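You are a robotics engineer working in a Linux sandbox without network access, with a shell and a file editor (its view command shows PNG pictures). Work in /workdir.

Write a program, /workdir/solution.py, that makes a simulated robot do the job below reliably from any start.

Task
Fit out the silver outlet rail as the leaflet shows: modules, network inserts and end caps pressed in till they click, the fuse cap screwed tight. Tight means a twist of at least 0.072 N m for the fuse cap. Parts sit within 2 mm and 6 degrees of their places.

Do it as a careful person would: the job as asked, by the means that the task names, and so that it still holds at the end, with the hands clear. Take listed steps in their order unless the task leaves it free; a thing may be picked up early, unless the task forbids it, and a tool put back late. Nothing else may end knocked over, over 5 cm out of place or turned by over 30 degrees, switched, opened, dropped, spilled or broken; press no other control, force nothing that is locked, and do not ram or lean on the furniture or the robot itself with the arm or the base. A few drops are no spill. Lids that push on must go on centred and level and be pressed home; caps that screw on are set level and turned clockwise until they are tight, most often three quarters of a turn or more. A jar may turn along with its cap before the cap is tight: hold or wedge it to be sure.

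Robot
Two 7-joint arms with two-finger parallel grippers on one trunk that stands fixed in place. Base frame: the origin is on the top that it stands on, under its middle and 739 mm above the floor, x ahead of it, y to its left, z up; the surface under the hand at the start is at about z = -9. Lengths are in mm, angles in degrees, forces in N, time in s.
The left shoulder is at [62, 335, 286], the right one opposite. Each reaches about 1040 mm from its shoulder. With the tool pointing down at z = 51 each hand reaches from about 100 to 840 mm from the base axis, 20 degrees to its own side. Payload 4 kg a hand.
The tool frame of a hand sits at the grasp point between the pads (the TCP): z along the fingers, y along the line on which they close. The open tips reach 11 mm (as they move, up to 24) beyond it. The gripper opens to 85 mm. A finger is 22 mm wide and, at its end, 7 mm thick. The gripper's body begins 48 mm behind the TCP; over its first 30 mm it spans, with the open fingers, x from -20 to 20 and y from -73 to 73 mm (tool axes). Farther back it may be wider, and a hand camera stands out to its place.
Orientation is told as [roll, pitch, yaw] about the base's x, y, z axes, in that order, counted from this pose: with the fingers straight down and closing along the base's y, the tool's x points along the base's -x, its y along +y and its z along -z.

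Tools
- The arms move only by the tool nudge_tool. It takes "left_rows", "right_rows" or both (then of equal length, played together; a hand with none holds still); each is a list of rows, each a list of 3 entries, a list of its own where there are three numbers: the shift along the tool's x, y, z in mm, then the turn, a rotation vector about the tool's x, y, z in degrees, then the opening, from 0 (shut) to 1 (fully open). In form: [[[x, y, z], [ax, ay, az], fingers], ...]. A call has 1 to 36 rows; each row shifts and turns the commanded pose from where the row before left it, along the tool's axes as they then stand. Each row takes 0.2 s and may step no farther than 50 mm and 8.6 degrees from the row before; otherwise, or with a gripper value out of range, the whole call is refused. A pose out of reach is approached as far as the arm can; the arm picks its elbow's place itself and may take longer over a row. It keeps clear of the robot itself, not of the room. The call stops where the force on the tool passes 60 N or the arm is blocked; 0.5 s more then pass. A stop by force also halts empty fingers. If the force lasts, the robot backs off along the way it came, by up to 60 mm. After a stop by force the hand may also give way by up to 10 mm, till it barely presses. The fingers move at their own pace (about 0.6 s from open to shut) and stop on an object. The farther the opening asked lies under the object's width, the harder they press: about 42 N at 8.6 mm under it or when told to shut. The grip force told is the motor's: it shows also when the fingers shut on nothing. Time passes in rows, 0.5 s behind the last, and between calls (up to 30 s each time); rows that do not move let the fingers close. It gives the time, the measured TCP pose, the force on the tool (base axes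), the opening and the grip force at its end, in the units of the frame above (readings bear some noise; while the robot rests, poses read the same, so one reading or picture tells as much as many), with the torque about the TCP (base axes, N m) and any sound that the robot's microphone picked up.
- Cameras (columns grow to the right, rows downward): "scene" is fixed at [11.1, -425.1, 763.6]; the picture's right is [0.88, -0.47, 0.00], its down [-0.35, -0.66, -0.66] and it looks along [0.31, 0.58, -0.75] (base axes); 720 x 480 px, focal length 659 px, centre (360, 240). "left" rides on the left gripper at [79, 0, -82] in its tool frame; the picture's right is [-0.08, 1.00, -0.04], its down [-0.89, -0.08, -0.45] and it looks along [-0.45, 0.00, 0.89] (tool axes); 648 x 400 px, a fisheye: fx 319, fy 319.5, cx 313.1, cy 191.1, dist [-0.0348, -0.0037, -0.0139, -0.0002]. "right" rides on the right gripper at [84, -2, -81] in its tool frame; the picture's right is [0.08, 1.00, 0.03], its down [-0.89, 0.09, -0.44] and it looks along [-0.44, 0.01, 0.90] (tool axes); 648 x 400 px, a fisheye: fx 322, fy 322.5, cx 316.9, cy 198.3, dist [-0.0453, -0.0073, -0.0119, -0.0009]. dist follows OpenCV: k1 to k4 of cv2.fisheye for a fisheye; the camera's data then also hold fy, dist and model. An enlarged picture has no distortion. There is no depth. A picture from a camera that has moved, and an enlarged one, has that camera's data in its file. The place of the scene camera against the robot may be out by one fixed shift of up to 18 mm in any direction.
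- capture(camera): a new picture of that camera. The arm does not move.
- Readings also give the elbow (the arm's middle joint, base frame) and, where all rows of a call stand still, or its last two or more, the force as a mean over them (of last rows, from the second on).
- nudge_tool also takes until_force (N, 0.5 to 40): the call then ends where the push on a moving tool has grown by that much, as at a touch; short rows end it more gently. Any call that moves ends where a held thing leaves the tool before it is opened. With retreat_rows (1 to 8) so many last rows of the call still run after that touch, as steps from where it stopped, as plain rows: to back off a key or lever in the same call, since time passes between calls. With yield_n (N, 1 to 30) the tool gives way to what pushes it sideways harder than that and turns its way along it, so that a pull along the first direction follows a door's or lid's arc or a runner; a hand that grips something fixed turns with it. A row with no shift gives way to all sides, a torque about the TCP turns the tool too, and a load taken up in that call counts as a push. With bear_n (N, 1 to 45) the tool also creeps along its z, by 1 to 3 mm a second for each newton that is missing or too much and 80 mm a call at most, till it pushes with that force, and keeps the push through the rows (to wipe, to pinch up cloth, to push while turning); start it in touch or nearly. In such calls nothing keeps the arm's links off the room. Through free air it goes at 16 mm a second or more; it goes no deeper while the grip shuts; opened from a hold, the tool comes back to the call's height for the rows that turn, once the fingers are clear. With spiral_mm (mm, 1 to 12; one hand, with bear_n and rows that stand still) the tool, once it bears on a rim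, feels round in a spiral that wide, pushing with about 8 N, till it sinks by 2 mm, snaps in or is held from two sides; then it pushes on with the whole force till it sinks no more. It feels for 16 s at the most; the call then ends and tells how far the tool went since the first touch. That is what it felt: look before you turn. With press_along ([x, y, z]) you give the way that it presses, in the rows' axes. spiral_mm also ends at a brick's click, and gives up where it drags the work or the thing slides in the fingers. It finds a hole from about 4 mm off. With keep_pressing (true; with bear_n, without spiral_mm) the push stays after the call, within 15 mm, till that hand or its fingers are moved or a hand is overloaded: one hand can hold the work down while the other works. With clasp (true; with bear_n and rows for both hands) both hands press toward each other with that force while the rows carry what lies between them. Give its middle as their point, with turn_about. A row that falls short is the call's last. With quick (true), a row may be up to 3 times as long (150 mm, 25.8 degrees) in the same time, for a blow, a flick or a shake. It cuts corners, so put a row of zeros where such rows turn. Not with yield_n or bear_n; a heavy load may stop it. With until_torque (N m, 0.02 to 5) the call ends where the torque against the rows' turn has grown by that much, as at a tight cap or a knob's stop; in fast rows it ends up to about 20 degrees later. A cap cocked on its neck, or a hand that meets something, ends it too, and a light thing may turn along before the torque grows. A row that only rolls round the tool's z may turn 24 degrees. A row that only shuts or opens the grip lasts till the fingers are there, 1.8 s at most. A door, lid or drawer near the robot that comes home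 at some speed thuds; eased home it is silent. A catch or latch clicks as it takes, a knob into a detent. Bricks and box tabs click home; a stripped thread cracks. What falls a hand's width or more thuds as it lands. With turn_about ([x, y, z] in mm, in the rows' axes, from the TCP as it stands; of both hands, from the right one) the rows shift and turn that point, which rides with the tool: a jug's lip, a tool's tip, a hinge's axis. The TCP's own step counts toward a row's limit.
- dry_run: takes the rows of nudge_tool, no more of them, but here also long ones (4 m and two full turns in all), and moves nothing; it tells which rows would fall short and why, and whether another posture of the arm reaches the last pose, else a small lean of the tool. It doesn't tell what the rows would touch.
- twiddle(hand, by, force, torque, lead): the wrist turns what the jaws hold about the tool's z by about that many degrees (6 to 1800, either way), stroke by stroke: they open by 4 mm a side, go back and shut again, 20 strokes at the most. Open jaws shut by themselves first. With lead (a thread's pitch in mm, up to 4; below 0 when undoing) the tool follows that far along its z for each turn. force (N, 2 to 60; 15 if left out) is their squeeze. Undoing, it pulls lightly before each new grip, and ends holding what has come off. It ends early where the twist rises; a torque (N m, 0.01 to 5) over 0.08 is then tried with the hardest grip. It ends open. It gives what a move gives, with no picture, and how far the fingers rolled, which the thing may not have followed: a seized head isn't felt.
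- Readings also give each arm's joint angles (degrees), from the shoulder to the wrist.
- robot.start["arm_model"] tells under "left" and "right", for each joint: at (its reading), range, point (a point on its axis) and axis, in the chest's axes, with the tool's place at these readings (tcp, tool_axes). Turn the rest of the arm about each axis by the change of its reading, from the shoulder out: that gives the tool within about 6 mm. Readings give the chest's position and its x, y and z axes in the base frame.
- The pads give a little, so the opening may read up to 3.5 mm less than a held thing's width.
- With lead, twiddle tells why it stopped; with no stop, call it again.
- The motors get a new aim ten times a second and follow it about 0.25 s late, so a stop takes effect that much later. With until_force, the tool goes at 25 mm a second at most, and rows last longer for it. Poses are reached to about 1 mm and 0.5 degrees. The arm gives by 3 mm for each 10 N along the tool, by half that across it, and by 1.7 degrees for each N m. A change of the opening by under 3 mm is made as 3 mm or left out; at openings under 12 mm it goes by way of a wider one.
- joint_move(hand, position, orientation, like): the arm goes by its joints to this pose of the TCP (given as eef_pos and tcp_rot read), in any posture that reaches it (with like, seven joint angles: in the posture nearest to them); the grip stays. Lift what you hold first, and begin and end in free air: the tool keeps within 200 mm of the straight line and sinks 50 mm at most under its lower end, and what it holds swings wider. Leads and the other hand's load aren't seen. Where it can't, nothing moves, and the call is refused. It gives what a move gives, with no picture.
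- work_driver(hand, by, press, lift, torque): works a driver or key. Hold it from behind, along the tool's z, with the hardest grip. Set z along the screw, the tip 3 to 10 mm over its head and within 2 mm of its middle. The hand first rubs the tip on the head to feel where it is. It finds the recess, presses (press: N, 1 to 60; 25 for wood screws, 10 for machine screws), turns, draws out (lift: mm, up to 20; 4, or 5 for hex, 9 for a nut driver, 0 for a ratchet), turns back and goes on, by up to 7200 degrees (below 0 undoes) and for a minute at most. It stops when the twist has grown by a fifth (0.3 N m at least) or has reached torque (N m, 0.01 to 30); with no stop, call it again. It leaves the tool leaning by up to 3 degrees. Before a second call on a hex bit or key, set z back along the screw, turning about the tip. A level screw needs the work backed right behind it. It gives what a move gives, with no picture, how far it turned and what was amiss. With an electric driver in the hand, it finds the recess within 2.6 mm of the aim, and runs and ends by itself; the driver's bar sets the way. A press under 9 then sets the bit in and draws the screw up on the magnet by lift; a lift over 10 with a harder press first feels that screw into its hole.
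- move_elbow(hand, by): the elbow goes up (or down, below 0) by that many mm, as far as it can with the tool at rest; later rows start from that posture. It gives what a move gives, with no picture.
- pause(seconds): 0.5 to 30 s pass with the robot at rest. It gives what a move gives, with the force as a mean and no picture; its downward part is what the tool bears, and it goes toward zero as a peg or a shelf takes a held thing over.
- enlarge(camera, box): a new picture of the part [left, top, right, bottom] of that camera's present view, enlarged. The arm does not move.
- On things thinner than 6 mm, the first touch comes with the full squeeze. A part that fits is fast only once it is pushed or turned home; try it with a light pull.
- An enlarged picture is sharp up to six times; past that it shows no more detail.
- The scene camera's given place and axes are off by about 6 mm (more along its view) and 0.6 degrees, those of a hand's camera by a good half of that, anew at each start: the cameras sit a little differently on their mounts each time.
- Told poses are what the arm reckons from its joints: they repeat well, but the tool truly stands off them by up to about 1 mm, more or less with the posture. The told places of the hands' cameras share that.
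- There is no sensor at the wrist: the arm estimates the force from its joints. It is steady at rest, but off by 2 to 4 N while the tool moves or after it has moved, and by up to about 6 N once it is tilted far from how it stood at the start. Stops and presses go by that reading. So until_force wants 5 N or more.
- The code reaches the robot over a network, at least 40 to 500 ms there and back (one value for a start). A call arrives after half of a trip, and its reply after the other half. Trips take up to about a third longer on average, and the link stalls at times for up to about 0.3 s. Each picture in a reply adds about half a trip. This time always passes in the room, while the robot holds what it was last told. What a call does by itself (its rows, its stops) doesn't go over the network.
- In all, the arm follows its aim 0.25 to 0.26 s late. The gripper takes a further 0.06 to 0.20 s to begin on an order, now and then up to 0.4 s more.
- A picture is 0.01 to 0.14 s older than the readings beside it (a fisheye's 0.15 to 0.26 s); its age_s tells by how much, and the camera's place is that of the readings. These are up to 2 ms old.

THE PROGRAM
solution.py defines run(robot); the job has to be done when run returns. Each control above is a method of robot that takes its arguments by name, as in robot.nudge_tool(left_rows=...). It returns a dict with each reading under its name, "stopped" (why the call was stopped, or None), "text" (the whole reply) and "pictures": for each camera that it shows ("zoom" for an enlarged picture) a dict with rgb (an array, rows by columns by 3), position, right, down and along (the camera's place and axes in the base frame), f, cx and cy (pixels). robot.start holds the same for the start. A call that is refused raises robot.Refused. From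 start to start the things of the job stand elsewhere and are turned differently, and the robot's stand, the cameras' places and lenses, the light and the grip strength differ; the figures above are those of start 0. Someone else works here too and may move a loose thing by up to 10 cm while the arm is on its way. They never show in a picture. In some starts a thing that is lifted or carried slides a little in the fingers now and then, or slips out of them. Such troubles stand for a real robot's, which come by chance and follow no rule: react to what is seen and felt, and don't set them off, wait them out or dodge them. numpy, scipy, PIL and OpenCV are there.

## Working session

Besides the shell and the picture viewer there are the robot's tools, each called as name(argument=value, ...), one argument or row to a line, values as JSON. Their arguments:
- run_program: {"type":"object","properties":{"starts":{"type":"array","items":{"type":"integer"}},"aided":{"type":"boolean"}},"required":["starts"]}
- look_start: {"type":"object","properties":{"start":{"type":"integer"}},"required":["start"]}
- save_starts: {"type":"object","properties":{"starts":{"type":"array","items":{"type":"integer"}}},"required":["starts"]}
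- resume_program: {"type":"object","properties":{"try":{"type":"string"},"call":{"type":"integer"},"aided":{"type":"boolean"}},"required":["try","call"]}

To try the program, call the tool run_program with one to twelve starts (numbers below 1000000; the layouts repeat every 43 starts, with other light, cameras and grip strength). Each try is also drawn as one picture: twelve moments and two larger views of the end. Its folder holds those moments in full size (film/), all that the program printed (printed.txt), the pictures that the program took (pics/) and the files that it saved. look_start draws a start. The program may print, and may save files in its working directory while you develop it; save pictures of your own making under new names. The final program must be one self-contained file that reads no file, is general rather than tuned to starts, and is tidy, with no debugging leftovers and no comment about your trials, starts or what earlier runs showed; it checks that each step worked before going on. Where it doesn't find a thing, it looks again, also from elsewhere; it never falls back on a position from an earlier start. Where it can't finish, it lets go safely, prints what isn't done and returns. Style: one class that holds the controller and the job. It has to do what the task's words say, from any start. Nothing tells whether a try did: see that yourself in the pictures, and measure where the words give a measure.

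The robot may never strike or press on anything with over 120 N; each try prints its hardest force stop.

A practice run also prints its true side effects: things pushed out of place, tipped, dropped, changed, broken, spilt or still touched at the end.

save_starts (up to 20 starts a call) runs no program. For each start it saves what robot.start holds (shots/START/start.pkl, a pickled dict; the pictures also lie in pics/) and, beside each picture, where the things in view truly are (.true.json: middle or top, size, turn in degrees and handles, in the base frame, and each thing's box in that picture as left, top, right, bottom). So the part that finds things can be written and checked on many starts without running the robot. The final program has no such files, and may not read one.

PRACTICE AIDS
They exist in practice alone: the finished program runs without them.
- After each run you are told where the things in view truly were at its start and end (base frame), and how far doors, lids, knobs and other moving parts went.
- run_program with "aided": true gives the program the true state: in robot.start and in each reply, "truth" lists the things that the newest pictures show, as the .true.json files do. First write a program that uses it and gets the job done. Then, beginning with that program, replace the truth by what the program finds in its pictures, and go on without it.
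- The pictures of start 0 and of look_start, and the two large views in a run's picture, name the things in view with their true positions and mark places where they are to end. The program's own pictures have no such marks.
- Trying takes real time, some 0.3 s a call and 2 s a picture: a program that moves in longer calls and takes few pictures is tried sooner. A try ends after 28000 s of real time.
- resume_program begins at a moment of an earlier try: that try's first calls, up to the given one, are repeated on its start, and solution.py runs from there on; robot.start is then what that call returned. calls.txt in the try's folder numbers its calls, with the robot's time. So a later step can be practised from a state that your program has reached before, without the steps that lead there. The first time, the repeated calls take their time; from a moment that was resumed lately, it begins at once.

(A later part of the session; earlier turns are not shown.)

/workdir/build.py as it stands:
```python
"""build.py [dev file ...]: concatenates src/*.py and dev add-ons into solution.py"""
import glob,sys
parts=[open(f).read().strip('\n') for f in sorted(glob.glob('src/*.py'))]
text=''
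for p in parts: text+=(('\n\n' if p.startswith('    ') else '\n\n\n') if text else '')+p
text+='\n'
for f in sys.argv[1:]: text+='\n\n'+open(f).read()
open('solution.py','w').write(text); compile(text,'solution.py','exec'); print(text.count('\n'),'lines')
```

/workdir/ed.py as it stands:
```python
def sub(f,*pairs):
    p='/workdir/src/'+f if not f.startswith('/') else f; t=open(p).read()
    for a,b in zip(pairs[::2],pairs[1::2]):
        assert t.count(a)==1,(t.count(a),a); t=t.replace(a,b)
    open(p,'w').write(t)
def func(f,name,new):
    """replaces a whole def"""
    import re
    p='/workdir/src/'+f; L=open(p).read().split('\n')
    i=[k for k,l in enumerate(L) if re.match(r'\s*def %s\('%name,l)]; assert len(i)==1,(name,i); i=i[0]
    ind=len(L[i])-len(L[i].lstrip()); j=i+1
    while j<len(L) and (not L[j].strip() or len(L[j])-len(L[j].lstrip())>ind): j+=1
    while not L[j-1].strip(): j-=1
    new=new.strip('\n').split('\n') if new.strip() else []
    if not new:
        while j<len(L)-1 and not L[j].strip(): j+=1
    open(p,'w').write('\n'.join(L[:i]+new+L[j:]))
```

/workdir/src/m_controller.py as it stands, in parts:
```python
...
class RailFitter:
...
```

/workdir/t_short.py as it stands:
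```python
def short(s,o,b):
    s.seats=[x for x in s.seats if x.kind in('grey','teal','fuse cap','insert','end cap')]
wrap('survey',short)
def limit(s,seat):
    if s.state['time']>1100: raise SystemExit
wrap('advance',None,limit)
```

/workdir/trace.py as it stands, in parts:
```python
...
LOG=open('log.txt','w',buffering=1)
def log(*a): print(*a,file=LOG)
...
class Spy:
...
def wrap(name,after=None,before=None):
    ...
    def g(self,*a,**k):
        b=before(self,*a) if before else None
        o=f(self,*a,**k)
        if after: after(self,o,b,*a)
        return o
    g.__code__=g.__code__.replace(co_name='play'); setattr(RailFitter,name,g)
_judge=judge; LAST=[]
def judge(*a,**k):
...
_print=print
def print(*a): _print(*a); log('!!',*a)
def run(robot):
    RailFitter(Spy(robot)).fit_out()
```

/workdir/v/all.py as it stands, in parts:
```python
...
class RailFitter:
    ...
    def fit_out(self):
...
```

run_program(
  starts=[0,2,3,49,55,58],
  aided=true,
)

```text
start 0: the program crashed; ended at 18 s after 1 calls; force stops 0; side effects: none; picture: runs/026_start0/film.png
truly, at the start (base frame, mm): black switch module middle [307.0, 76.0, 13.0], turned -56.0 degrees; grey fuse module middle [411.0, 278.0, 10.0], turned -119.0 degrees; white mains module middle [357.0, 2.0, 12.0], turned -73.0 degrees; white mains module middle [422.0, 11.0, 11.0], turned 135.0 degrees; red backup module middle [349.0, 286.0, 12.0], turned -137.0 degrees; green charger module middle [297.0, -63.0, 12.0], turned -88.0 degrees; yellow video module middle [343.0, 174.0, 12.0], turned -54.0 degrees; teal data module middle [383.0, 102.0, 12.0], turned -171.0 degrees; fuse cap middle [441.0, -68.0, 3.0], turned 81.0 degrees; network insert middle [349.0,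 -108.0, 3.0], turned -55.0 degrees; blue end cap middle [291.0, 221.0, 5.0], turned -13.0 degrees; network insert middle [281.0, -166.0, 3.0], turned -160.0 degrees; blue end cap middle [401.0, -143.0, 16.0], turned 90.0 degrees; outlet rail leaflet middle [570.0, 167.0, 123.0], turned -83.0 degrees; outlet kit board middle [292.0, 45.0, -1.0], turned -86.0 degrees; outlet rail middle [221.0, 41.0, 12.0], turned -86.0 degrees
truly, at the end (base frame, mm): black switch module middle [307.0, 76.0, 13.0], turned -56.0 degrees; grey fuse module middle [411.0, 278.0, 10.0], turned -119.0 degrees; white mains module middle [357.0, 2.0, 12.0], turned -73.0 degrees; white mains module middle [422.0, 11.0, 11.0], turned 135.0 degrees; red backup module middle [349.0, 286.0, 12.0], turned -137.0 degrees; green charger module middle [297.0, -63.0, 12.0], turned -88.0 degrees; yellow video module middle [343.0, 174.0, 12.0], turned -54.0 degrees; teal data module middle [383.0, 102.0, 12.0], turned -171.0 degrees; fuse cap middle [441.0, -68.0, 3.0], turned 81.0 degrees; network insert middle [349.0, -108.0, 3.0], turned -55.0 degrees; blue end cap middle [291.0, 221.0, 5.0], turned -13.0 degrees; network insert middle [281.0, -166.0, 3.0], turned -160.0 degrees; blue end cap middle [401.0, -143.0, 16.0], turned 90.0 degrees; outlet rail leaflet middle [570.0, 167.0, 123.0], turned -83.0 degrees; outlet kit board middle [292.0, 45.0, -1.0], turned -86.0 degrees; outlet rail middle [221.0, 41.0, 12.0], turned -86.0 degrees
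                           ^^^^^^^^^^^^^
  File "solution.py", line 1322, in look_from
    self.go_to_any(hand, (self.viewpoint(hand, target, distance * farther, yaw + around, tilt + lean)
    ~~~~~~~~~~~~~~^^^^^^^^^^^^^^^^^^^^^^^^^^^^^^^^^^^^^^^^^^^^^^^^^^^^^^^^^^^^^^^^^^^^^^^^^^^^^^^^^^^
                          for around, lean, farther in changes), alone=True)
                          ^^^^^^^^^^^^^^^^^^^^^^^^^^^^^^^^^^^^^^^^^^^^^^^^^^
  File "solution.py", line 1246, in go_to_any
    self.park(OTHER[hand])
    ~~~~~~~~~^^^^^^^^^^^^^
  File "solution.py", line 1258, in park
    self.go_to_any(hand, [frame(place, axes) for place in places for axes in turns])
    ~~~~~~~~~~~~~~^^^^^^^^^^^^^^^^^^^^^^^^^^^^^^^^^^^^^^^^^^^^^^^^^^^^^^^^^^^^^^^^^^
  File "solution.py", line 1248, in go_to_any
    return self.travel(hand, [pose])
           ~~~~~~~~~~~^^^^^^^^^^^^^^
  File "solution.py", line 1208, in travel
    self.swing(hand, self.postures(hand, route[-1:] + poses, carried), spare)
    ~~~~~~~~~~^^^^^^^^^^^^^^^^^^^^^^^^^^^^^^^^^^^^^^^^^^^^^^^^^^^^^^^^^^^^^^^
  File "solution.py", line 1221, in swing
    self.assume(hand, joints)
    ~~~~~~~~~~~^^^^^^^^^^^^^^
  File "solution.py", line 1230, in assume
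    stopped = self.command('joint_move', hand=hand, position=pose[:3, 3].tolist(),
                           orientation=angles.tolist(), like=joints.tolist())
  File "solution.py", line 1839, in command
    log('#%d %.0fs'%(CALLS[0],l['time']),'<'.join(names[:2]),control[:5],h[0],*['%s=%s'%(k.replace('left_','').replace('right_',''),v) for k,v in opts.items()],l[h+'_eef_pos'],l[h+'_tcp_rot'],'F',l[h+'_contact_force'],'op',l[h+'_opening'],
    ~~~^^^^^^^^^^^^^^^^^^^^^^^^^^^^^^^^^^^^^^^^^^^^^^^^^^^^^^^^^^^^^^^^^^^^^^^^^^^^^^^^^^^^^^^^^^^^^^^^^^^^^^^^^^^^^^^^^^^^^^^^^^^^^^^^^^^^^^^^^^^^^^^^^^^^^^^^^^^^^^^^^^^^^^^^^^^^^^^^^^^^^^^^^^^^^^^^^^^^^^^^^^^^^^^^^^^^^^^^^^^^^^^^^^^^^^^^
        *(['q',self.joints(h).round().astype(int),'dq %.0f'%abs(self.joints(h)-a['like']).max()] if 'like' in a else []),*(['T',l[h+'_torque']] if control=='twiddle' or 'until_torque' in a else []),extra or '')
        ^^^^^^^^^^^^^^^^^^^^^^^^^^^^^^^^^^^^^^^^^^^^^^^^^^^^^^^^^^^^^^^^^^^^^^^^^^^^^^^^^^^^^^^^^^^^^^^^^^^^^^^^^^^^^^^^^^^^^^^^^^^^^^^^^^^^^^^^^^^^^^^^^^^^^^^^^^^^^^^^^^^^^^^^^^^^^^^^^^^^^^^^^^^^^^^^^^^^^^^^^^
  File "solution.py", line 1823, in log
    def log(*a): print(*a,file=LOG)
                 ~~~~~^^^^^^^^^^^^^
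TypeError: print() got an unexpected keyword argument 'file'

start 2: the program crashed; ended at 8 s after 1 calls; force stops 0; side effects: none; picture: runs/026_start2/film.png
truly, at the start (base frame, mm): black switch module middle [388.0, 14.0, 21.0], turned -34.0 degrees; grey fuse module middle [476.0, 412.0, 17.0], turned -99.0 degrees; white mains module middle [436.0, 151.0, 24.0], turned 10.0 degrees; white mains module middle [472.0, 72.0, 24.0], turned 172.0 degrees; red backup module middle [320.0, 385.0, 24.0], turned 99.0 degrees; green charger module middle [321.0, 308.0, 24.0], turned 24.0 degrees; yellow video module middle [365.0, 196.0, 24.0], turned -42.0 degrees; teal data module middle [343.0, 74.0, 24.0], turned 167.0 degrees; fuse cap middle [456.0, 7.0, 22.0], turned -121.0 degrees; network insert middle [472.0, -62.0, 14.0], turned -163.0 degrees; blue end cap middle [425.0, 322.0, 16.0], turned 24.0 degrees; network insert middle [492.0, -79.0, 14.0], turned -97.0 degrees; blue end cap middle [407.0, -94.0, 16.0], turned 161.0 degrees; teal t-shirt middle [371.0, -290.0, 41.0], its own corners (two of the hem, then the upper outer ends) [[512.0, -314.0, 1.0], [374.0, -308.0, 1.0], [445.0, -202.0, 2.0], [452.0, -358.0, 0.0]], the middle of its top edge [232.0, -301.0, 9.0], 13% lying open; outlet rail leaflet middle [622.0, 167.0, 132.0], turned -82.0 degrees; outlet kit board middle [331.0, 124.0, 9.0], turned -82.0 degrees
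truly, at the end (base frame, mm): black switch module middle [388.0, 14.0, 21.0], turned -34.0 degrees; grey fuse module middle [476.0, 412.0, 17.0], turned -99.0 degrees; white mains module middle [436.0, 151.0, 24.0], turned 10.0 degrees; white mains module middle [472.0, 72.0, 24.0], turned 172.0 degrees; red backup module middle [320.0, 385.0, 24.0], turned 99.0 degrees; green charger module middle [321.0, 308.0, 24.0], turned 24.0 degrees; yellow video module middle [365.0, 196.0, 24.0], turned -42.0 degrees; teal data module middle [343.0, 74.0, 24.0], turned 167.0 degrees; fuse cap middle [456.0, 7.0, 22.0], turned -121.0 degrees; network insert middle [472.0, -62.0, 14.0], turned -163.0 degrees; blue end cap middle [425.0, 322.0, 16.0], turned 24.0 degrees; network insert middle [492.0, -79.0, 14.0], turned -97.0 degrees; blue end cap middle [407.0, -94.0, 16.0], turned 161.0 degrees; teal t-shirt middle [371.0, -290.0, 41.0], its own corners (two of the hem, then the upper outer ends) [[512.0, -314.0, 1.0], [374.0, -308.0, 1.0], [445.0, -202.0, 2.0], [452.0, -358.0, 0.0]], the middle of its top edge [232.0, -301.0, 9.0], 13% lying open; outlet rail leaflet middle [622.0, 167.0, 132.0], turned -82.0 degrees; outlet kit board middle [331.0, 124.0, 9.0], turned -82.0 degrees
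^^^^^^^^^^^^^
  File "solution.py", line 1322, in look_from
    self.go_to_any(hand, (self.viewpoint(hand, target, distance * farther, yaw + around, tilt + lean)
    ~~~~~~~~~~~~~~^^^^^^^^^^^^^^^^^^^^^^^^^^^^^^^^^^^^^^^^^^^^^^^^^^^^^^^^^^^^^^^^^^^^^^^^^^^^^^^^^^^
                          for around, lean, farther in changes), alone=True)
                          ^^^^^^^^^^^^^^^^^^^^^^^^^^^^^^^^^^^^^^^^^^^^^^^^^^
  File "solution.py", line 1246, in go_to_any
    self.park(OTHER[hand])
    ~~~~~~~~~^^^^^^^^^^^^^
  File "solution.py", line 1258, in park
    self.go_to_any(hand, [frame(place, axes) for place in places for axes in turns])
    ~~~~~~~~~~~~~~^^^^^^^^^^^^^^^^^^^^^^^^^^^^^^^^^^^^^^^^^^^^^^^^^^^^^^^^^^^^^^^^^^
  File "solution.py", line 1248, in go_to_any
    return self.travel(hand, [pose])
           ~~~~~~~~~~~^^^^^^^^^^^^^^
  File "solution.py", line 1204, in travel
    self.move(hand, route)
    ~~~~~~~~~^^^^^^^^^^^^^
  File "solution.py", line 1130, in move
    stopped = self.steer(hand, poses, step)
  File "solution.py", line 1119, in steer
    return self.play(hand, rows, **options)
           ~~~~~~~~~^^^^^^^^^^^^^^^^^^^^^^^
  File "solution.py", line 1108, in play
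    if self.command('nudge_tool', **{f'{hand}_rows': rows[first:first + 36]}, **options):
       ~~~~~~~~~~~~^^^^^^^^^^^^^^^^^^^^^^^^^^^^^^^^^^^^^^^^^^^^^^^^^^^^^^^^^^^^^^^^^^^^^
  File "solution.py", line 1839, in command
    log('#%d %.0fs'%(CALLS[0],l['time']),'<'.join(names[:2]),control[:5],h[0],*['%s=%s'%(k.replace('left_','').replace('right_',''),v) for k,v in opts.items()],l[h+'_eef_pos'],l[h+'_tcp_rot'],'F',l[h+'_contact_force'],'op',l[h+'_opening'],
    ~~~^^^^^^^^^^^^^^^^^^^^^^^^^^^^^^^^^^^^^^^^^^^^^^^^^^^^^^^^^^^^^^^^^^^^^^^^^^^^^^^^^^^^^^^^^^^^^^^^^^^^^^^^^^^^^^^^^^^^^^^^^^^^^^^^^^^^^^^^^^^^^^^^^^^^^^^^^^^^^^^^^^^^^^^^^^^^^^^^^^^^^^^^^^^^^^^^^^^^^^^^^^^^^^^^^^^^^^^^^^^^^^^^^^^^^^^^
        *(['q',self.joints(h).round().astype(int),'dq %.0f'%abs(self.joints(h)-a['like']).max()] if 'like' in a else []),*(['T',l[h+'_torque']] if control=='twiddle' or 'until_torque' in a else []),extra or '')
        ^^^^^^^^^^^^^^^^^^^^^^^^^^^^^^^^^^^^^^^^^^^^^^^^^^^^^^^^^^^^^^^^^^^^^^^^^^^^^^^^^^^^^^^^^^^^^^^^^^^^^^^^^^^^^^^^^^^^^^^^^^^^^^^^^^^^^^^^^^^^^^^^^^^^^^^^^^^^^^^^^^^^^^^^^^^^^^^^^^^^^^^^^^^^^^^^^^^^^^^^^^
  File "solution.py", line 1823, in log
    def log(*a): print(*a,file=LOG)
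                 ~~~~~^^^^^^^^^^^^^
TypeError: print() got an unexpected keyword argument 'file'

start 3: the program crashed; ended at 7 s after 1 calls; force stops 0; side effects: none; picture: runs/026_start3/film.png
truly, at the start (base frame, mm): black switch module middle [344.0, -34.0, 11.0], turned -107.0 degrees; grey fuse module middle [459.0, 331.0, 13.0], turned 74.0 degrees; white mains module middle [398.0, 30.0, 14.0], turned 172.0 degrees; white mains module middle [324.0, 46.0, 14.0], turned -103.0 degrees; red backup module middle [347.0, 278.0, 14.0], turned -103.0 degrees; green charger module middle [391.0, 342.0, 14.0], turned -87.0 degrees; yellow video module middle [402.0, 144.0, 14.0], turned -21.0 degrees; teal data module middle [465.0, 105.0, 7.0], turned 175.0 degrees; fuse cap middle [431.0, -22.0, 11.0], turned 124.0 degrees; network insert middle [346.0, -92.0, 4.0], turned -148.0 degrees; blue end cap middle [418.0, 287.0, 18.0], turned 94.0 degrees; network insert middle [250.0, -169.0, 4.0], turned -84.0 degrees; blue end cap middle [398.0, -151.0, 6.0], turned -5.0 degrees; outlet rail leaflet middle [604.0, 76.0, 123.0], turned -95.0 degrees; teal t-shirt middle [265.0, -317.0, 32.0], its own corners (two of the hem, then the upper outer ends) [[397.0, -370.0, -8.0], [263.0, -336.0, -8.0], [355.0, -246.0, -7.0], [329.0, -400.0, -8.0]], the middle of its top edge [126.0, -299.0, 0.0], 13% lying open; outlet kit board middle [313.0, 96.0, 0.0], turned -94.0 degrees
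truly, at the end (base frame, mm): black switch module middle [344.0, -34.0, 11.0], turned -107.0 degrees; grey fuse module middle [459.0, 331.0, 13.0], turned 74.0 degrees; white mains module middle [398.0, 30.0, 14.0], turned 172.0 degrees; white mains module middle [324.0, 46.0, 14.0], turned -103.0 degrees; red backup module middle [347.0, 278.0, 14.0], turned -103.0 degrees; green charger module middle [391.0, 342.0, 14.0], turned -87.0 degrees; yellow video module middle [402.0, 144.0, 14.0], turned -21.0 degrees; teal data module middle [465.0, 105.0, 7.0], turned 175.0 degrees; fuse cap middle [431.0, -22.0, 11.0], turned 124.0 degrees; network insert middle [346.0, -92.0, 4.0], turned -148.0 degrees; blue end cap middle [418.0, 287.0, 18.0], turned 94.0 degrees; network insert middle [250.0, -169.0, 4.0], turned -84.0 degrees; blue end cap middle [398.0, -151.0, 6.0], turned -5.0 degrees; teal t-shirt middle [265.0, -317.0, 32.0], its own corners (two of the hem, then the upper outer ends) [[397.0, -370.0, -8.0], [263.0, -336.0, -8.0], [355.0, -246.0, -7.0], [329.0, -400.0, -8.0]], the middle of its top edge [126.0, -299.0, 0.0], 13% lying open; outlet kit board middle [313.0, 96.0, 0.0], turned -94.0 degrees; outlet rail leaflet middle [604.0, 76.0, 123.0], turned -95.0 degrees
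                           ^^^^^^^^^^^^^
  File "solution.py", line 1322, in look_from
    self.go_to_any(hand, (self.viewpoint(hand, target, distance * farther, yaw + around, tilt + lean)
    ~~~~~~~~~~~~~~^^^^^^^^^^^^^^^^^^^^^^^^^^^^^^^^^^^^^^^^^^^^^^^^^^^^^^^^^^^^^^^^^^^^^^^^^^^^^^^^^^^
                          for around, lean, farther in changes), alone=True)
                          ^^^^^^^^^^^^^^^^^^^^^^^^^^^^^^^^^^^^^^^^^^^^^^^^^^
  File "solution.py", line 1246, in go_to_any
    self.park(OTHER[hand])
    ~~~~~~~~~^^^^^^^^^^^^^
  File "solution.py", line 1258, in park
    self.go_to_any(hand, [frame(place, axes) for place in places for axes in turns])
    ~~~~~~~~~~~~~~^^^^^^^^^^^^^^^^^^^^^^^^^^^^^^^^^^^^^^^^^^^^^^^^^^^^^^^^^^^^^^^^^^
  File "solution.py", line 1248, in go_to_any
    return self.travel(hand, [pose])
           ~~~~~~~~~~~^^^^^^^^^^^^^^
  File "solution.py", line 1208, in travel
    self.swing(hand, self.postures(hand, route[-1:] + poses, carried), spare)
    ~~~~~~~~~~^^^^^^^^^^^^^^^^^^^^^^^^^^^^^^^^^^^^^^^^^^^^^^^^^^^^^^^^^^^^^^^
  File "solution.py", line 1221, in swing
    self.assume(hand, joints)
    ~~~~~~~~~~~^^^^^^^^^^^^^^
  File "solution.py", line 1230, in assume
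    stopped = self.command('joint_move', hand=hand, position=pose[:3, 3].tolist(),
                           orientation=angles.tolist(), like=joints.tolist())
  File "solution.py", line 1839, in command
    log('#%d %.0fs'%(CALLS[0],l['time']),'<'.join(names[:2]),control[:5],h[0],*['%s=%s'%(k.replace('left_','').replace('right_',''),v) for k,v in opts.items()],l[h+'_eef_pos'],l[h+'_tcp_rot'],'F',l[h+'_contact_force'],'op',l[h+'_opening'],
    ~~~^^^^^^^^^^^^^^^^^^^^^^^^^^^^^^^^^^^^^^^^^^^^^^^^^^^^^^^^^^^^^^^^^^^^^^^^^^^^^^^^^^^^^^^^^^^^^^^^^^^^^^^^^^^^^^^^^^^^^^^^^^^^^^^^^^^^^^^^^^^^^^^^^^^^^^^^^^^^^^^^^^^^^^^^^^^^^^^^^^^^^^^^^^^^^^^^^^^^^^^^^^^^^^^^^^^^^^^^^^^^^^^^^^^^^^^^
        *(['q',self.joints(h).round().astype(int),'dq %.0f'%abs(self.joints(h)-a['like']).max()] if 'like' in a else []),*(['T',l[h+'_torque']] if control=='twiddle' or 'until_torque' in a else []),extra or '')
        ^^^^^^^^^^^^^^^^^^^^^^^^^^^^^^^^^^^^^^^^^^^^^^^^^^^^^^^^^^^^^^^^^^^^^^^^^^^^^^^^^^^^^^^^^^^^^^^^^^^^^^^^^^^^^^^^^^^^^^^^^^^^^^^^^^^^^^^^^^^^^^^^^^^^^^^^^^^^^^^^^^^^^^^^^^^^^^^^^^^^^^^^^^^^^^^^^^^^^^^^^^
  File "solution.py", line 1823, in log
    def log(*a): print(*a,file=LOG)
                 ~~~~~^^^^^^^^^^^^^
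TypeError: print() got an unexpected keyword argument 'file'

start 49: the program crashed; ended at 20 s after 1 calls; force stops 0; side effects: none; picture: runs/026_start49/film.png
truly, at the start (base frame, mm): black switch module middle [361.0, 126.0, 17.0], turned -107.0 degrees; grey fuse module middle [439.0, 329.0, 10.0], turned -129.0 degrees; white mains module middle [356.0, -28.0, 15.0], turned -166.0 degrees; white mains module middle [484.0, -16.0, 13.0], turned 12.0 degrees; red backup module middle [392.0, 212.0, 15.0], turned -97.0 degrees; green charger module middle [358.0, -99.0, 15.0], turned 95.0 degrees; yellow video module middle [386.0, 54.0, 15.0], turned 25.0 degrees; teal data module middle [515.0, 91.0, 10.0], turned -171.0 degrees; fuse cap middle [434.0, -110.0, 14.0], turned -97.0 degrees; network insert middle [372.0, -153.0, 7.0], turned 159.0 degrees; blue end cap middle [469.0, 234.0, 8.0], turned -74.0 degrees; network insert middle [424.0, -278.0, 1.0], turned -45.0 degrees; blue end cap middle [435.0, -175.0, 8.0], turned -174.0 degrees; outlet rail leaflet middle [641.0, -44.0, 127.0], turned -97.0 degrees; outlet kit board middle [355.0, 17.0, 3.0], turned -97.0 degrees; teal t-shirt middle [288.0, -394.0, 35.0], its own corners (two of the hem, then the upper outer ends) [[418.0, -453.0, -4.0], [285.0, -413.0, -4.0], [382.0, -328.0, -3.0], [348.0, -480.0, -5.0]], the middle of its top edge [150.0, -369.0, 3.0], 13% lying open
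truly, at the end (base frame, mm): black switch module middle [361.0, 126.0, 17.0], turned -107.0 degrees; grey fuse module middle [439.0, 329.0, 10.0], turned -129.0 degrees; white mains module middle [356.0, -28.0, 15.0], turned -166.0 degrees; white mains module middle [484.0, -16.0, 13.0], turned 12.0 degrees; red backup module middle [392.0, 212.0, 15.0], turned -97.0 degrees; green charger module middle [358.0, -99.0, 15.0], turned 95.0 degrees; yellow video module middle [386.0, 54.0, 15.0], turned 25.0 degrees; teal data module middle [515.0, 91.0, 10.0], turned -171.0 degrees; fuse cap middle [434.0, -110.0, 14.0], turned -97.0 degrees; network insert middle [372.0, -153.0, 7.0], turned 159.0 degrees; blue end cap middle [469.0, 234.0, 8.0], turned -74.0 degrees; network insert middle [424.0, -278.0, 1.0], turned -45.0 degrees; blue end cap middle [435.0, -175.0, 8.0], turned -174.0 degrees; teal t-shirt middle [288.0, -394.0, 35.0], its own corners (two of the hem, then the upper outer ends) [[418.0, -453.0, -4.0], [285.0, -413.0, -4.0], [382.0, -328.0, -3.0], [348.0, -480.0, -5.0]], the middle of its top edge [150.0, -369.0, 3.0], 13% lying open; outlet rail leaflet middle [641.0, -44.0, 127.0], turned -97.0 degrees; outlet kit board middle [355.0, 17.0, 3.0], turned -97.0 degrees
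                           ^^^^^^^^^^^^^
  File "solution.py", line 1322, in look_from
    self.go_to_any(hand, (self.viewpoint(hand, target, distance * farther, yaw + around, tilt + lean)
    ~~~~~~~~~~~~~~^^^^^^^^^^^^^^^^^^^^^^^^^^^^^^^^^^^^^^^^^^^^^^^^^^^^^^^^^^^^^^^^^^^^^^^^^^^^^^^^^^^
                          for around, lean, farther in changes), alone=True)
                          ^^^^^^^^^^^^^^^^^^^^^^^^^^^^^^^^^^^^^^^^^^^^^^^^^^
  File "solution.py", line 1246, in go_to_any
    self.park(OTHER[hand])
    ~~~~~~~~~^^^^^^^^^^^^^
  File "solution.py", line 1258, in park
    self.go_to_any(hand, [frame(place, axes) for place in places for axes in turns])
    ~~~~~~~~~~~~~~^^^^^^^^^^^^^^^^^^^^^^^^^^^^^^^^^^^^^^^^^^^^^^^^^^^^^^^^^^^^^^^^^^
  File "solution.py", line 1248, in go_to_any
    return self.travel(hand, [pose])
           ~~~~~~~~~~~^^^^^^^^^^^^^^
  File "solution.py", line 1208, in travel
    self.swing(hand, self.postures(hand, route[-1:] + poses, carried), spare)
    ~~~~~~~~~~^^^^^^^^^^^^^^^^^^^^^^^^^^^^^^^^^^^^^^^^^^^^^^^^^^^^^^^^^^^^^^^
  File "solution.py", line 1221, in swing
    self.assume(hand, joints)
    ~~~~~~~~~~~^^^^^^^^^^^^^^
  File "solution.py", line 1230, in assume
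    stopped = self.command('joint_move', hand=hand, position=pose[:3, 3].tolist(),
                           orientation=angles.tolist(), like=joints.tolist())
  File "solution.py", line 1839, in command
    log('#%d %.0fs'%(CALLS[0],l['time']),'<'.join(names[:2]),control[:5],h[0],*['%s=%s'%(k.replace('left_','').replace('right_',''),v) for k,v in opts.items()],l[h+'_eef_pos'],l[h+'_tcp_rot'],'F',l[h+'_contact_force'],'op',l[h+'_opening'],
    ~~~^^^^^^^^^^^^^^^^^^^^^^^^^^^^^^^^^^^^^^^^^^^^^^^^^^^^^^^^^^^^^^^^^^^^^^^^^^^^^^^^^^^^^^^^^^^^^^^^^^^^^^^^^^^^^^^^^^^^^^^^^^^^^^^^^^^^^^^^^^^^^^^^^^^^^^^^^^^^^^^^^^^^^^^^^^^^^^^^^^^^^^^^^^^^^^^^^^^^^^^^^^^^^^^^^^^^^^^^^^^^^^^^^^^^^^^^
        *(['q',self.joints(h).round().astype(int),'dq %.0f'%abs(self.joints(h)-a['like']).max()] if 'like' in a else []),*(['T',l[h+'_torque']] if control=='twiddle' or 'until_torque' in a else []),extra or '')
        ^^^^^^^^^^^^^^^^^^^^^^^^^^^^^^^^^^^^^^^^^^^^^^^^^^^^^^^^^^^^^^^^^^^^^^^^^^^^^^^^^^^^^^^^^^^^^^^^^^^^^^^^^^^^^^^^^^^^^^^^^^^^^^^^^^^^^^^^^^^^^^^^^^^^^^^^^^^^^^^^^^^^^^^^^^^^^^^^^^^^^^^^^^^^^^^^^^^^^^^^^^
  File "solution.py", line 1823, in log
    def log(*a): print(*a,file=LOG)
                 ~~~~~^^^^^^^^^^^^^
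TypeError: print() got an unexpected keyword argument 'file'

start 55: the program crashed; ended at 7 s after 1 calls; force stops 0; side effects: none; picture: runs/026_start55/film.png
truly, at the start (base frame, mm): black switch module middle [274.0, -123.0, 18.0], turned 131.0 degrees; grey fuse module middle [303.0, -333.0, 16.0], turned -70.0 degrees; white mains module middle [286.0, -58.0, 16.0], turned 96.0 degrees; white mains module middle [379.0, -285.0, 16.0], turned -74.0 degrees; red backup module middle [306.0, -245.0, 16.0], turned -31.0 degrees; green charger module middle [303.0, -168.0, 16.0], turned -77.0 degrees; yellow video module middle [412.0, 30.0, 8.0], turned 10.0 degrees; teal data module middle [377.0, -192.0, 16.0], turned -67.0 degrees; fuse cap middle [345.0, -352.0, 11.0], turned 89.0 degrees; network insert middle [246.0, -441.0, 8.0], turned -65.0 degrees; blue end cap middle [363.0, -64.0, 20.0], turned -143.0 degrees; network insert middle [254.0, -499.0, 2.0], turned 41.0 degrees; blue end cap middle [341.0, -437.0, 9.0], turned -67.0 degrees; outlet rail leaflet middle [556.0, -229.0, 128.0], turned -92.0 degrees; outlet kit board middle [282.0, -224.0, 3.0], turned -87.0 degrees; teal t-shirt middle [287.0, -641.0, 36.0], its own corners (two of the hem, then the upper outer ends) [[425.0, -676.0, -3.0], [288.0, -659.0, -4.0], [368.0, -559.0, -2.0], [361.0, -715.0, -4.0]], the middle of its top edge [147.0, -640.0, 4.0], 13% lying open
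truly, at the end (base frame, mm): black switch module middle [274.0, -123.0, 18.0], turned 131.0 degrees; grey fuse module middle [303.0, -333.0, 16.0], turned -70.0 degrees; white mains module middle [286.0, -58.0, 16.0], turned 96.0 degrees; white mains module middle [379.0, -285.0, 16.0], turned -74.0 degrees; red backup module middle [306.0, -245.0, 16.0], turned -31.0 degrees; green charger module middle [303.0, -168.0, 16.0], turned -77.0 degrees; yellow video module middle [412.0, 30.0, 8.0], turned 10.0 degrees; teal data module middle [377.0, -192.0, 16.0], turned -67.0 degrees; fuse cap middle [345.0, -352.0, 11.0], turned 89.0 degrees; network insert middle [246.0, -441.0, 8.0], turned -65.0 degrees; blue end cap middle [363.0, -64.0, 20.0], turned -143.0 degrees; network insert middle [254.0, -499.0, 2.0], turned 41.0 degrees; blue end cap middle [341.0, -437.0, 9.0], turned -67.0 degrees; teal t-shirt middle [287.0, -641.0, 36.0], its own corners (two of the hem, then the upper outer ends) [[425.0, -676.0, -3.0], [288.0, -659.0, -4.0], [368.0, -559.0, -2.0], [361.0, -715.0, -4.0]], the middle of its top edge [147.0, -640.0, 4.0], 13% lying open; outlet rail leaflet middle [556.0, -229.0, 128.0], turned -92.0 degrees
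^^^^^^^^^^^^^
  File "solution.py", line 1322, in look_from
    self.go_to_any(hand, (self.viewpoint(hand, target, distance * farther, yaw + around, tilt + lean)
    ~~~~~~~~~~~~~~^^^^^^^^^^^^^^^^^^^^^^^^^^^^^^^^^^^^^^^^^^^^^^^^^^^^^^^^^^^^^^^^^^^^^^^^^^^^^^^^^^^
                          for around, lean, farther in changes), alone=True)
                          ^^^^^^^^^^^^^^^^^^^^^^^^^^^^^^^^^^^^^^^^^^^^^^^^^^
  File "solution.py", line 1246, in go_to_any
    self.park(OTHER[hand])
    ~~~~~~~~~^^^^^^^^^^^^^
  File "solution.py", line 1258, in park
    self.go_to_any(hand, [frame(place, axes) for place in places for axes in turns])
    ~~~~~~~~~~~~~~^^^^^^^^^^^^^^^^^^^^^^^^^^^^^^^^^^^^^^^^^^^^^^^^^^^^^^^^^^^^^^^^^^
  File "solution.py", line 1248, in go_to_any
    return self.travel(hand, [pose])
           ~~~~~~~~~~~^^^^^^^^^^^^^^
  File "solution.py", line 1204, in travel
    self.move(hand, route)
    ~~~~~~~~~^^^^^^^^^^^^^
  File "solution.py", line 1130, in move
    stopped = self.steer(hand, poses, step)
  File "solution.py", line 1119, in steer
    return self.play(hand, rows, **options)
           ~~~~~~~~~^^^^^^^^^^^^^^^^^^^^^^^
  File "solution.py", line 1108, in play
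    if self.command('nudge_tool', **{f'{hand}_rows': rows[first:first + 36]}, **options):
       ~~~~~~~~~~~~^^^^^^^^^^^^^^^^^^^^^^^^^^^^^^^^^^^^^^^^^^^^^^^^^^^^^^^^^^^^^^^^^^^^^
  File "solution.py", line 1839, in command
    log('#%d %.0fs'%(CALLS[0],l['time']),'<'.join(names[:2]),control[:5],h[0],*['%s=%s'%(k.replace('left_','').replace('right_',''),v) for k,v in opts.items()],l[h+'_eef_pos'],l[h+'_tcp_rot'],'F',l[h+'_contact_force'],'op',l[h+'_opening'],
    ~~~^^^^^^^^^^^^^^^^^^^^^^^^^^^^^^^^^^^^^^^^^^^^^^^^^^^^^^^^^^^^^^^^^^^^^^^^^^^^^^^^^^^^^^^^^^^^^^^^^^^^^^^^^^^^^^^^^^^^^^^^^^^^^^^^^^^^^^^^^^^^^^^^^^^^^^^^^^^^^^^^^^^^^^^^^^^^^^^^^^^^^^^^^^^^^^^^^^^^^^^^^^^^^^^^^^^^^^^^^^^^^^^^^^^^^^^^
        *(['q',self.joints(h).round().astype(int),'dq %.0f'%abs(self.joints(h)-a['like']).max()] if 'like' in a else []),*(['T',l[h+'_torque']] if control=='twiddle' or 'until_torque' in a else []),extra or '')
        ^^^^^^^^^^^^^^^^^^^^^^^^^^^^^^^^^^^^^^^^^^^^^^^^^^^^^^^^^^^^^^^^^^^^^^^^^^^^^^^^^^^^^^^^^^^^^^^^^^^^^^^^^^^^^^^^^^^^^^^^^^^^^^^^^^^^^^^^^^^^^^^^^^^^^^^^^^^^^^^^^^^^^^^^^^^^^^^^^^^^^^^^^^^^^^^^^^^^^^^^^^
  File "solution.py", line 1823, in log
    def log(*a): print(*a,file=LOG)
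                 ~~~~~^^^^^^^^^^^^^
TypeError: print() got an unexpected keyword argument 'file'

start 58: the program crashed; ended at 7 s after 1 calls; force stops 0; side effects: none; picture: runs/026_start58/film.png
truly, at the start (base frame, mm): black switch module middle [366.0, -170.0, 10.0], turned -76.0 degrees; grey fuse module middle [214.0, 139.0, 13.0], turned 27.0 degrees; white mains module middle [419.0, -98.0, 13.0], turned 32.0 degrees; white mains module middle [334.0, -115.0, 13.0], turned 36.0 degrees; red backup module middle [232.0, 76.0, 13.0], turned 101.0 degrees; green charger module middle [289.0, 175.0, 13.0], turned -49.0 degrees; yellow video module middle [295.0, -61.0, 13.0], turned -155.0 degrees; teal data module middle [389.0, 4.0, 13.0], turned 90.0 degrees; fuse cap middle [525.0, -122.0, 4.0], turned 154.0 degrees; network insert middle [409.0, -238.0, 7.0], turned 77.0 degrees; blue end cap middle [311.0, 98.0, 16.0], turned 13.0 degrees; network insert middle [384.0, -335.0, 4.0], turned -61.0 degrees; blue end cap middle [487.0, -207.0, 5.0], turned 122.0 degrees; teal t-shirt middle [502.0, -465.0, 32.0], its own corners (two of the hem, then the upper outer ends) [[642.0, -433.0, -8.0], [511.0, -481.0, -8.0], [537.0, -355.0, -7.0], [602.0, -497.0, -8.0]], the middle of its top edge [377.0, -528.0, 0.0], 13% lying open; outlet rail leaflet middle [544.0, 73.0, 123.0], turned -58.0 degrees
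truly, at the end (base frame, mm): black switch module middle [366.0, -170.0, 10.0], turned -76.0 degrees; grey fuse module middle [214.0, 139.0, 13.0], turned 27.0 degrees; white mains module middle [419.0, -98.0, 13.0], turned 32.0 degrees; white mains module middle [334.0, -115.0, 13.0], turned 36.0 degrees; red backup module middle [232.0, 76.0, 13.0], turned 101.0 degrees; green charger module middle [289.0, 175.0, 13.0], turned -49.0 degrees; yellow video module middle [295.0, -61.0, 13.0], turned -155.0 degrees; teal data module middle [389.0, 4.0, 13.0], turned 90.0 degrees; fuse cap middle [525.0, -122.0, 4.0], turned 154.0 degrees; network insert middle [409.0, -238.0, 7.0], turned 77.0 degrees; blue end cap middle [311.0, 98.0, 16.0], turned 13.0 degrees; network insert middle [384.0, -335.0, 4.0], turned -61.0 degrees; blue end cap middle [487.0, -207.0, 5.0], turned 122.0 degrees; teal t-shirt middle [502.0, -465.0, 32.0], its own corners (two of the hem, then the upper outer ends) [[642.0, -433.0, -8.0], [511.0, -481.0, -8.0], [537.0, -355.0, -7.0], [602.0, -497.0, -8.0]], the middle of its top edge [377.0, -528.0, 0.0], 13% lying open
                           ^^^^^^^^^^^^^
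  File "solution.py", line 1322, in look_from
    self.go_to_any(hand, (self.viewpoint(hand, target, distance * farther, yaw + around, tilt + lean)
    ~~~~~~~~~~~~~~^^^^^^^^^^^^^^^^^^^^^^^^^^^^^^^^^^^^^^^^^^^^^^^^^^^^^^^^^^^^^^^^^^^^^^^^^^^^^^^^^^^
                          for around, lean, farther in changes), alone=True)
                          ^^^^^^^^^^^^^^^^^^^^^^^^^^^^^^^^^^^^^^^^^^^^^^^^^^
  File "solution.py", line 1246, in go_to_any
    self.park(OTHER[hand])
    ~~~~~~~~~^^^^^^^^^^^^^
  File "solution.py", line 1258, in park
    self.go_to_any(hand, [frame(place, axes) for place in places for axes in turns])
    ~~~~~~~~~~~~~~^^^^^^^^^^^^^^^^^^^^^^^^^^^^^^^^^^^^^^^^^^^^^^^^^^^^^^^^^^^^^^^^^^
  File "solution.py", line 1248, in go_to_any
    return self.travel(hand, [pose])
           ~~~~~~~~~~~^^^^^^^^^^^^^^
  File "solution.py", line 1208, in travel
    self.swing(hand, self.postures(hand, route[-1:] + poses, carried), spare)
    ~~~~~~~~~~^^^^^^^^^^^^^^^^^^^^^^^^^^^^^^^^^^^^^^^^^^^^^^^^^^^^^^^^^^^^^^^
  File "solution.py", line 1221, in swing
    self.assume(hand, joints)
    ~~~~~~~~~~~^^^^^^^^^^^^^^
  File "solution.py", line 1230, in assume
    stopped = self.command('joint_move', hand=hand, position=pose[:3, 3].tolist(),
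                           orientation=angles.tolist(), like=joints.tolist())
  File "solution.py", line 1839, in command
    log('#%d %.0fs'%(CALLS[0],l['time']),'<'.join(names[:2]),control[:5],h[0],*['%s=%s'%(k.replace('left_','').replace('right_',''),v) for k,v in opts.items()],l[h+'_eef_pos'],l[h+'_tcp_rot'],'F',l[h+'_contact_force'],'op',l[h+'_opening'],
    ~~~^^^^^^^^^^^^^^^^^^^^^^^^^^^^^^^^^^^^^^^^^^^^^^^^^^^^^^^^^^^^^^^^^^^^^^^^^^^^^^^^^^^^^^^^^^^^^^^^^^^^^^^^^^^^^^^^^^^^^^^^^^^^^^^^^^^^^^^^^^^^^^^^^^^^^^^^^^^^^^^^^^^^^^^^^^^^^^^^^^^^^^^^^^^^^^^^^^^^^^^^^^^^^^^^^^^^^^^^^^^^^^^^^^^^^^^^
        *(['q',self.joints(h).round().astype(int),'dq %.0f'%abs(self.joints(h)-a['like']).max()] if 'like' in a else []),*(['T',l[h+'_torque']] if control=='twiddle' or 'until_torque' in a else []),extra or '')
        ^^^^^^^^^^^^^^^^^^^^^^^^^^^^^^^^^^^^^^^^^^^^^^^^^^^^^^^^^^^^^^^^^^^^^^^^^^^^^^^^^^^^^^^^^^^^^^^^^^^^^^^^^^^^^^^^^^^^^^^^^^^^^^^^^^^^^^^^^^^^^^^^^^^^^^^^^^^^^^^^^^^^^^^^^^^^^^^^^^^^^^^^^^^^^^^^^^^^^^^^^^
  File "solution.py", line 1823, in log
    def log(*a): print(*a,file=LOG)
                 ~~~~~^^^^^^^^^^^^^
TypeError: print() got an unexpected keyword argument 'file'
```

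```bash
cd /workdir && python - <<'E'
from ed import *
sub('/workdir/trace.py','def log(*a): print(*a,file=LOG)','import builtins,traceback\ndef log(*a): builtins.print(*a,file=LOG)',
'''        b=before(self,*a) if before else None
''','''        try: b=before(self,*a) if before else None
        except Exception as e: b=None; log('HOOK',name,repr(e))
''','''        if after: after(self,o,b,*a)
''','''        try:
            if after: after(self,o,b,*a)
        except Exception as e: log('HOOK',name,repr(e))
''',"def print(*a): _print(*a); log('!!',*a)","def print(*a): log('!!',*a)",'''    RailFitter(Spy(robot)).fit_out()''','''    try: RailFitter(Spy(robot)).fit_out()
    except BaseException as e: log('CRASH',traceback.format_exc(limit=-4)); builtins.print('CRASH',repr(e)[:100])''')
E
python build.py trace.py t_short.py
```

```text
1911 lines
```

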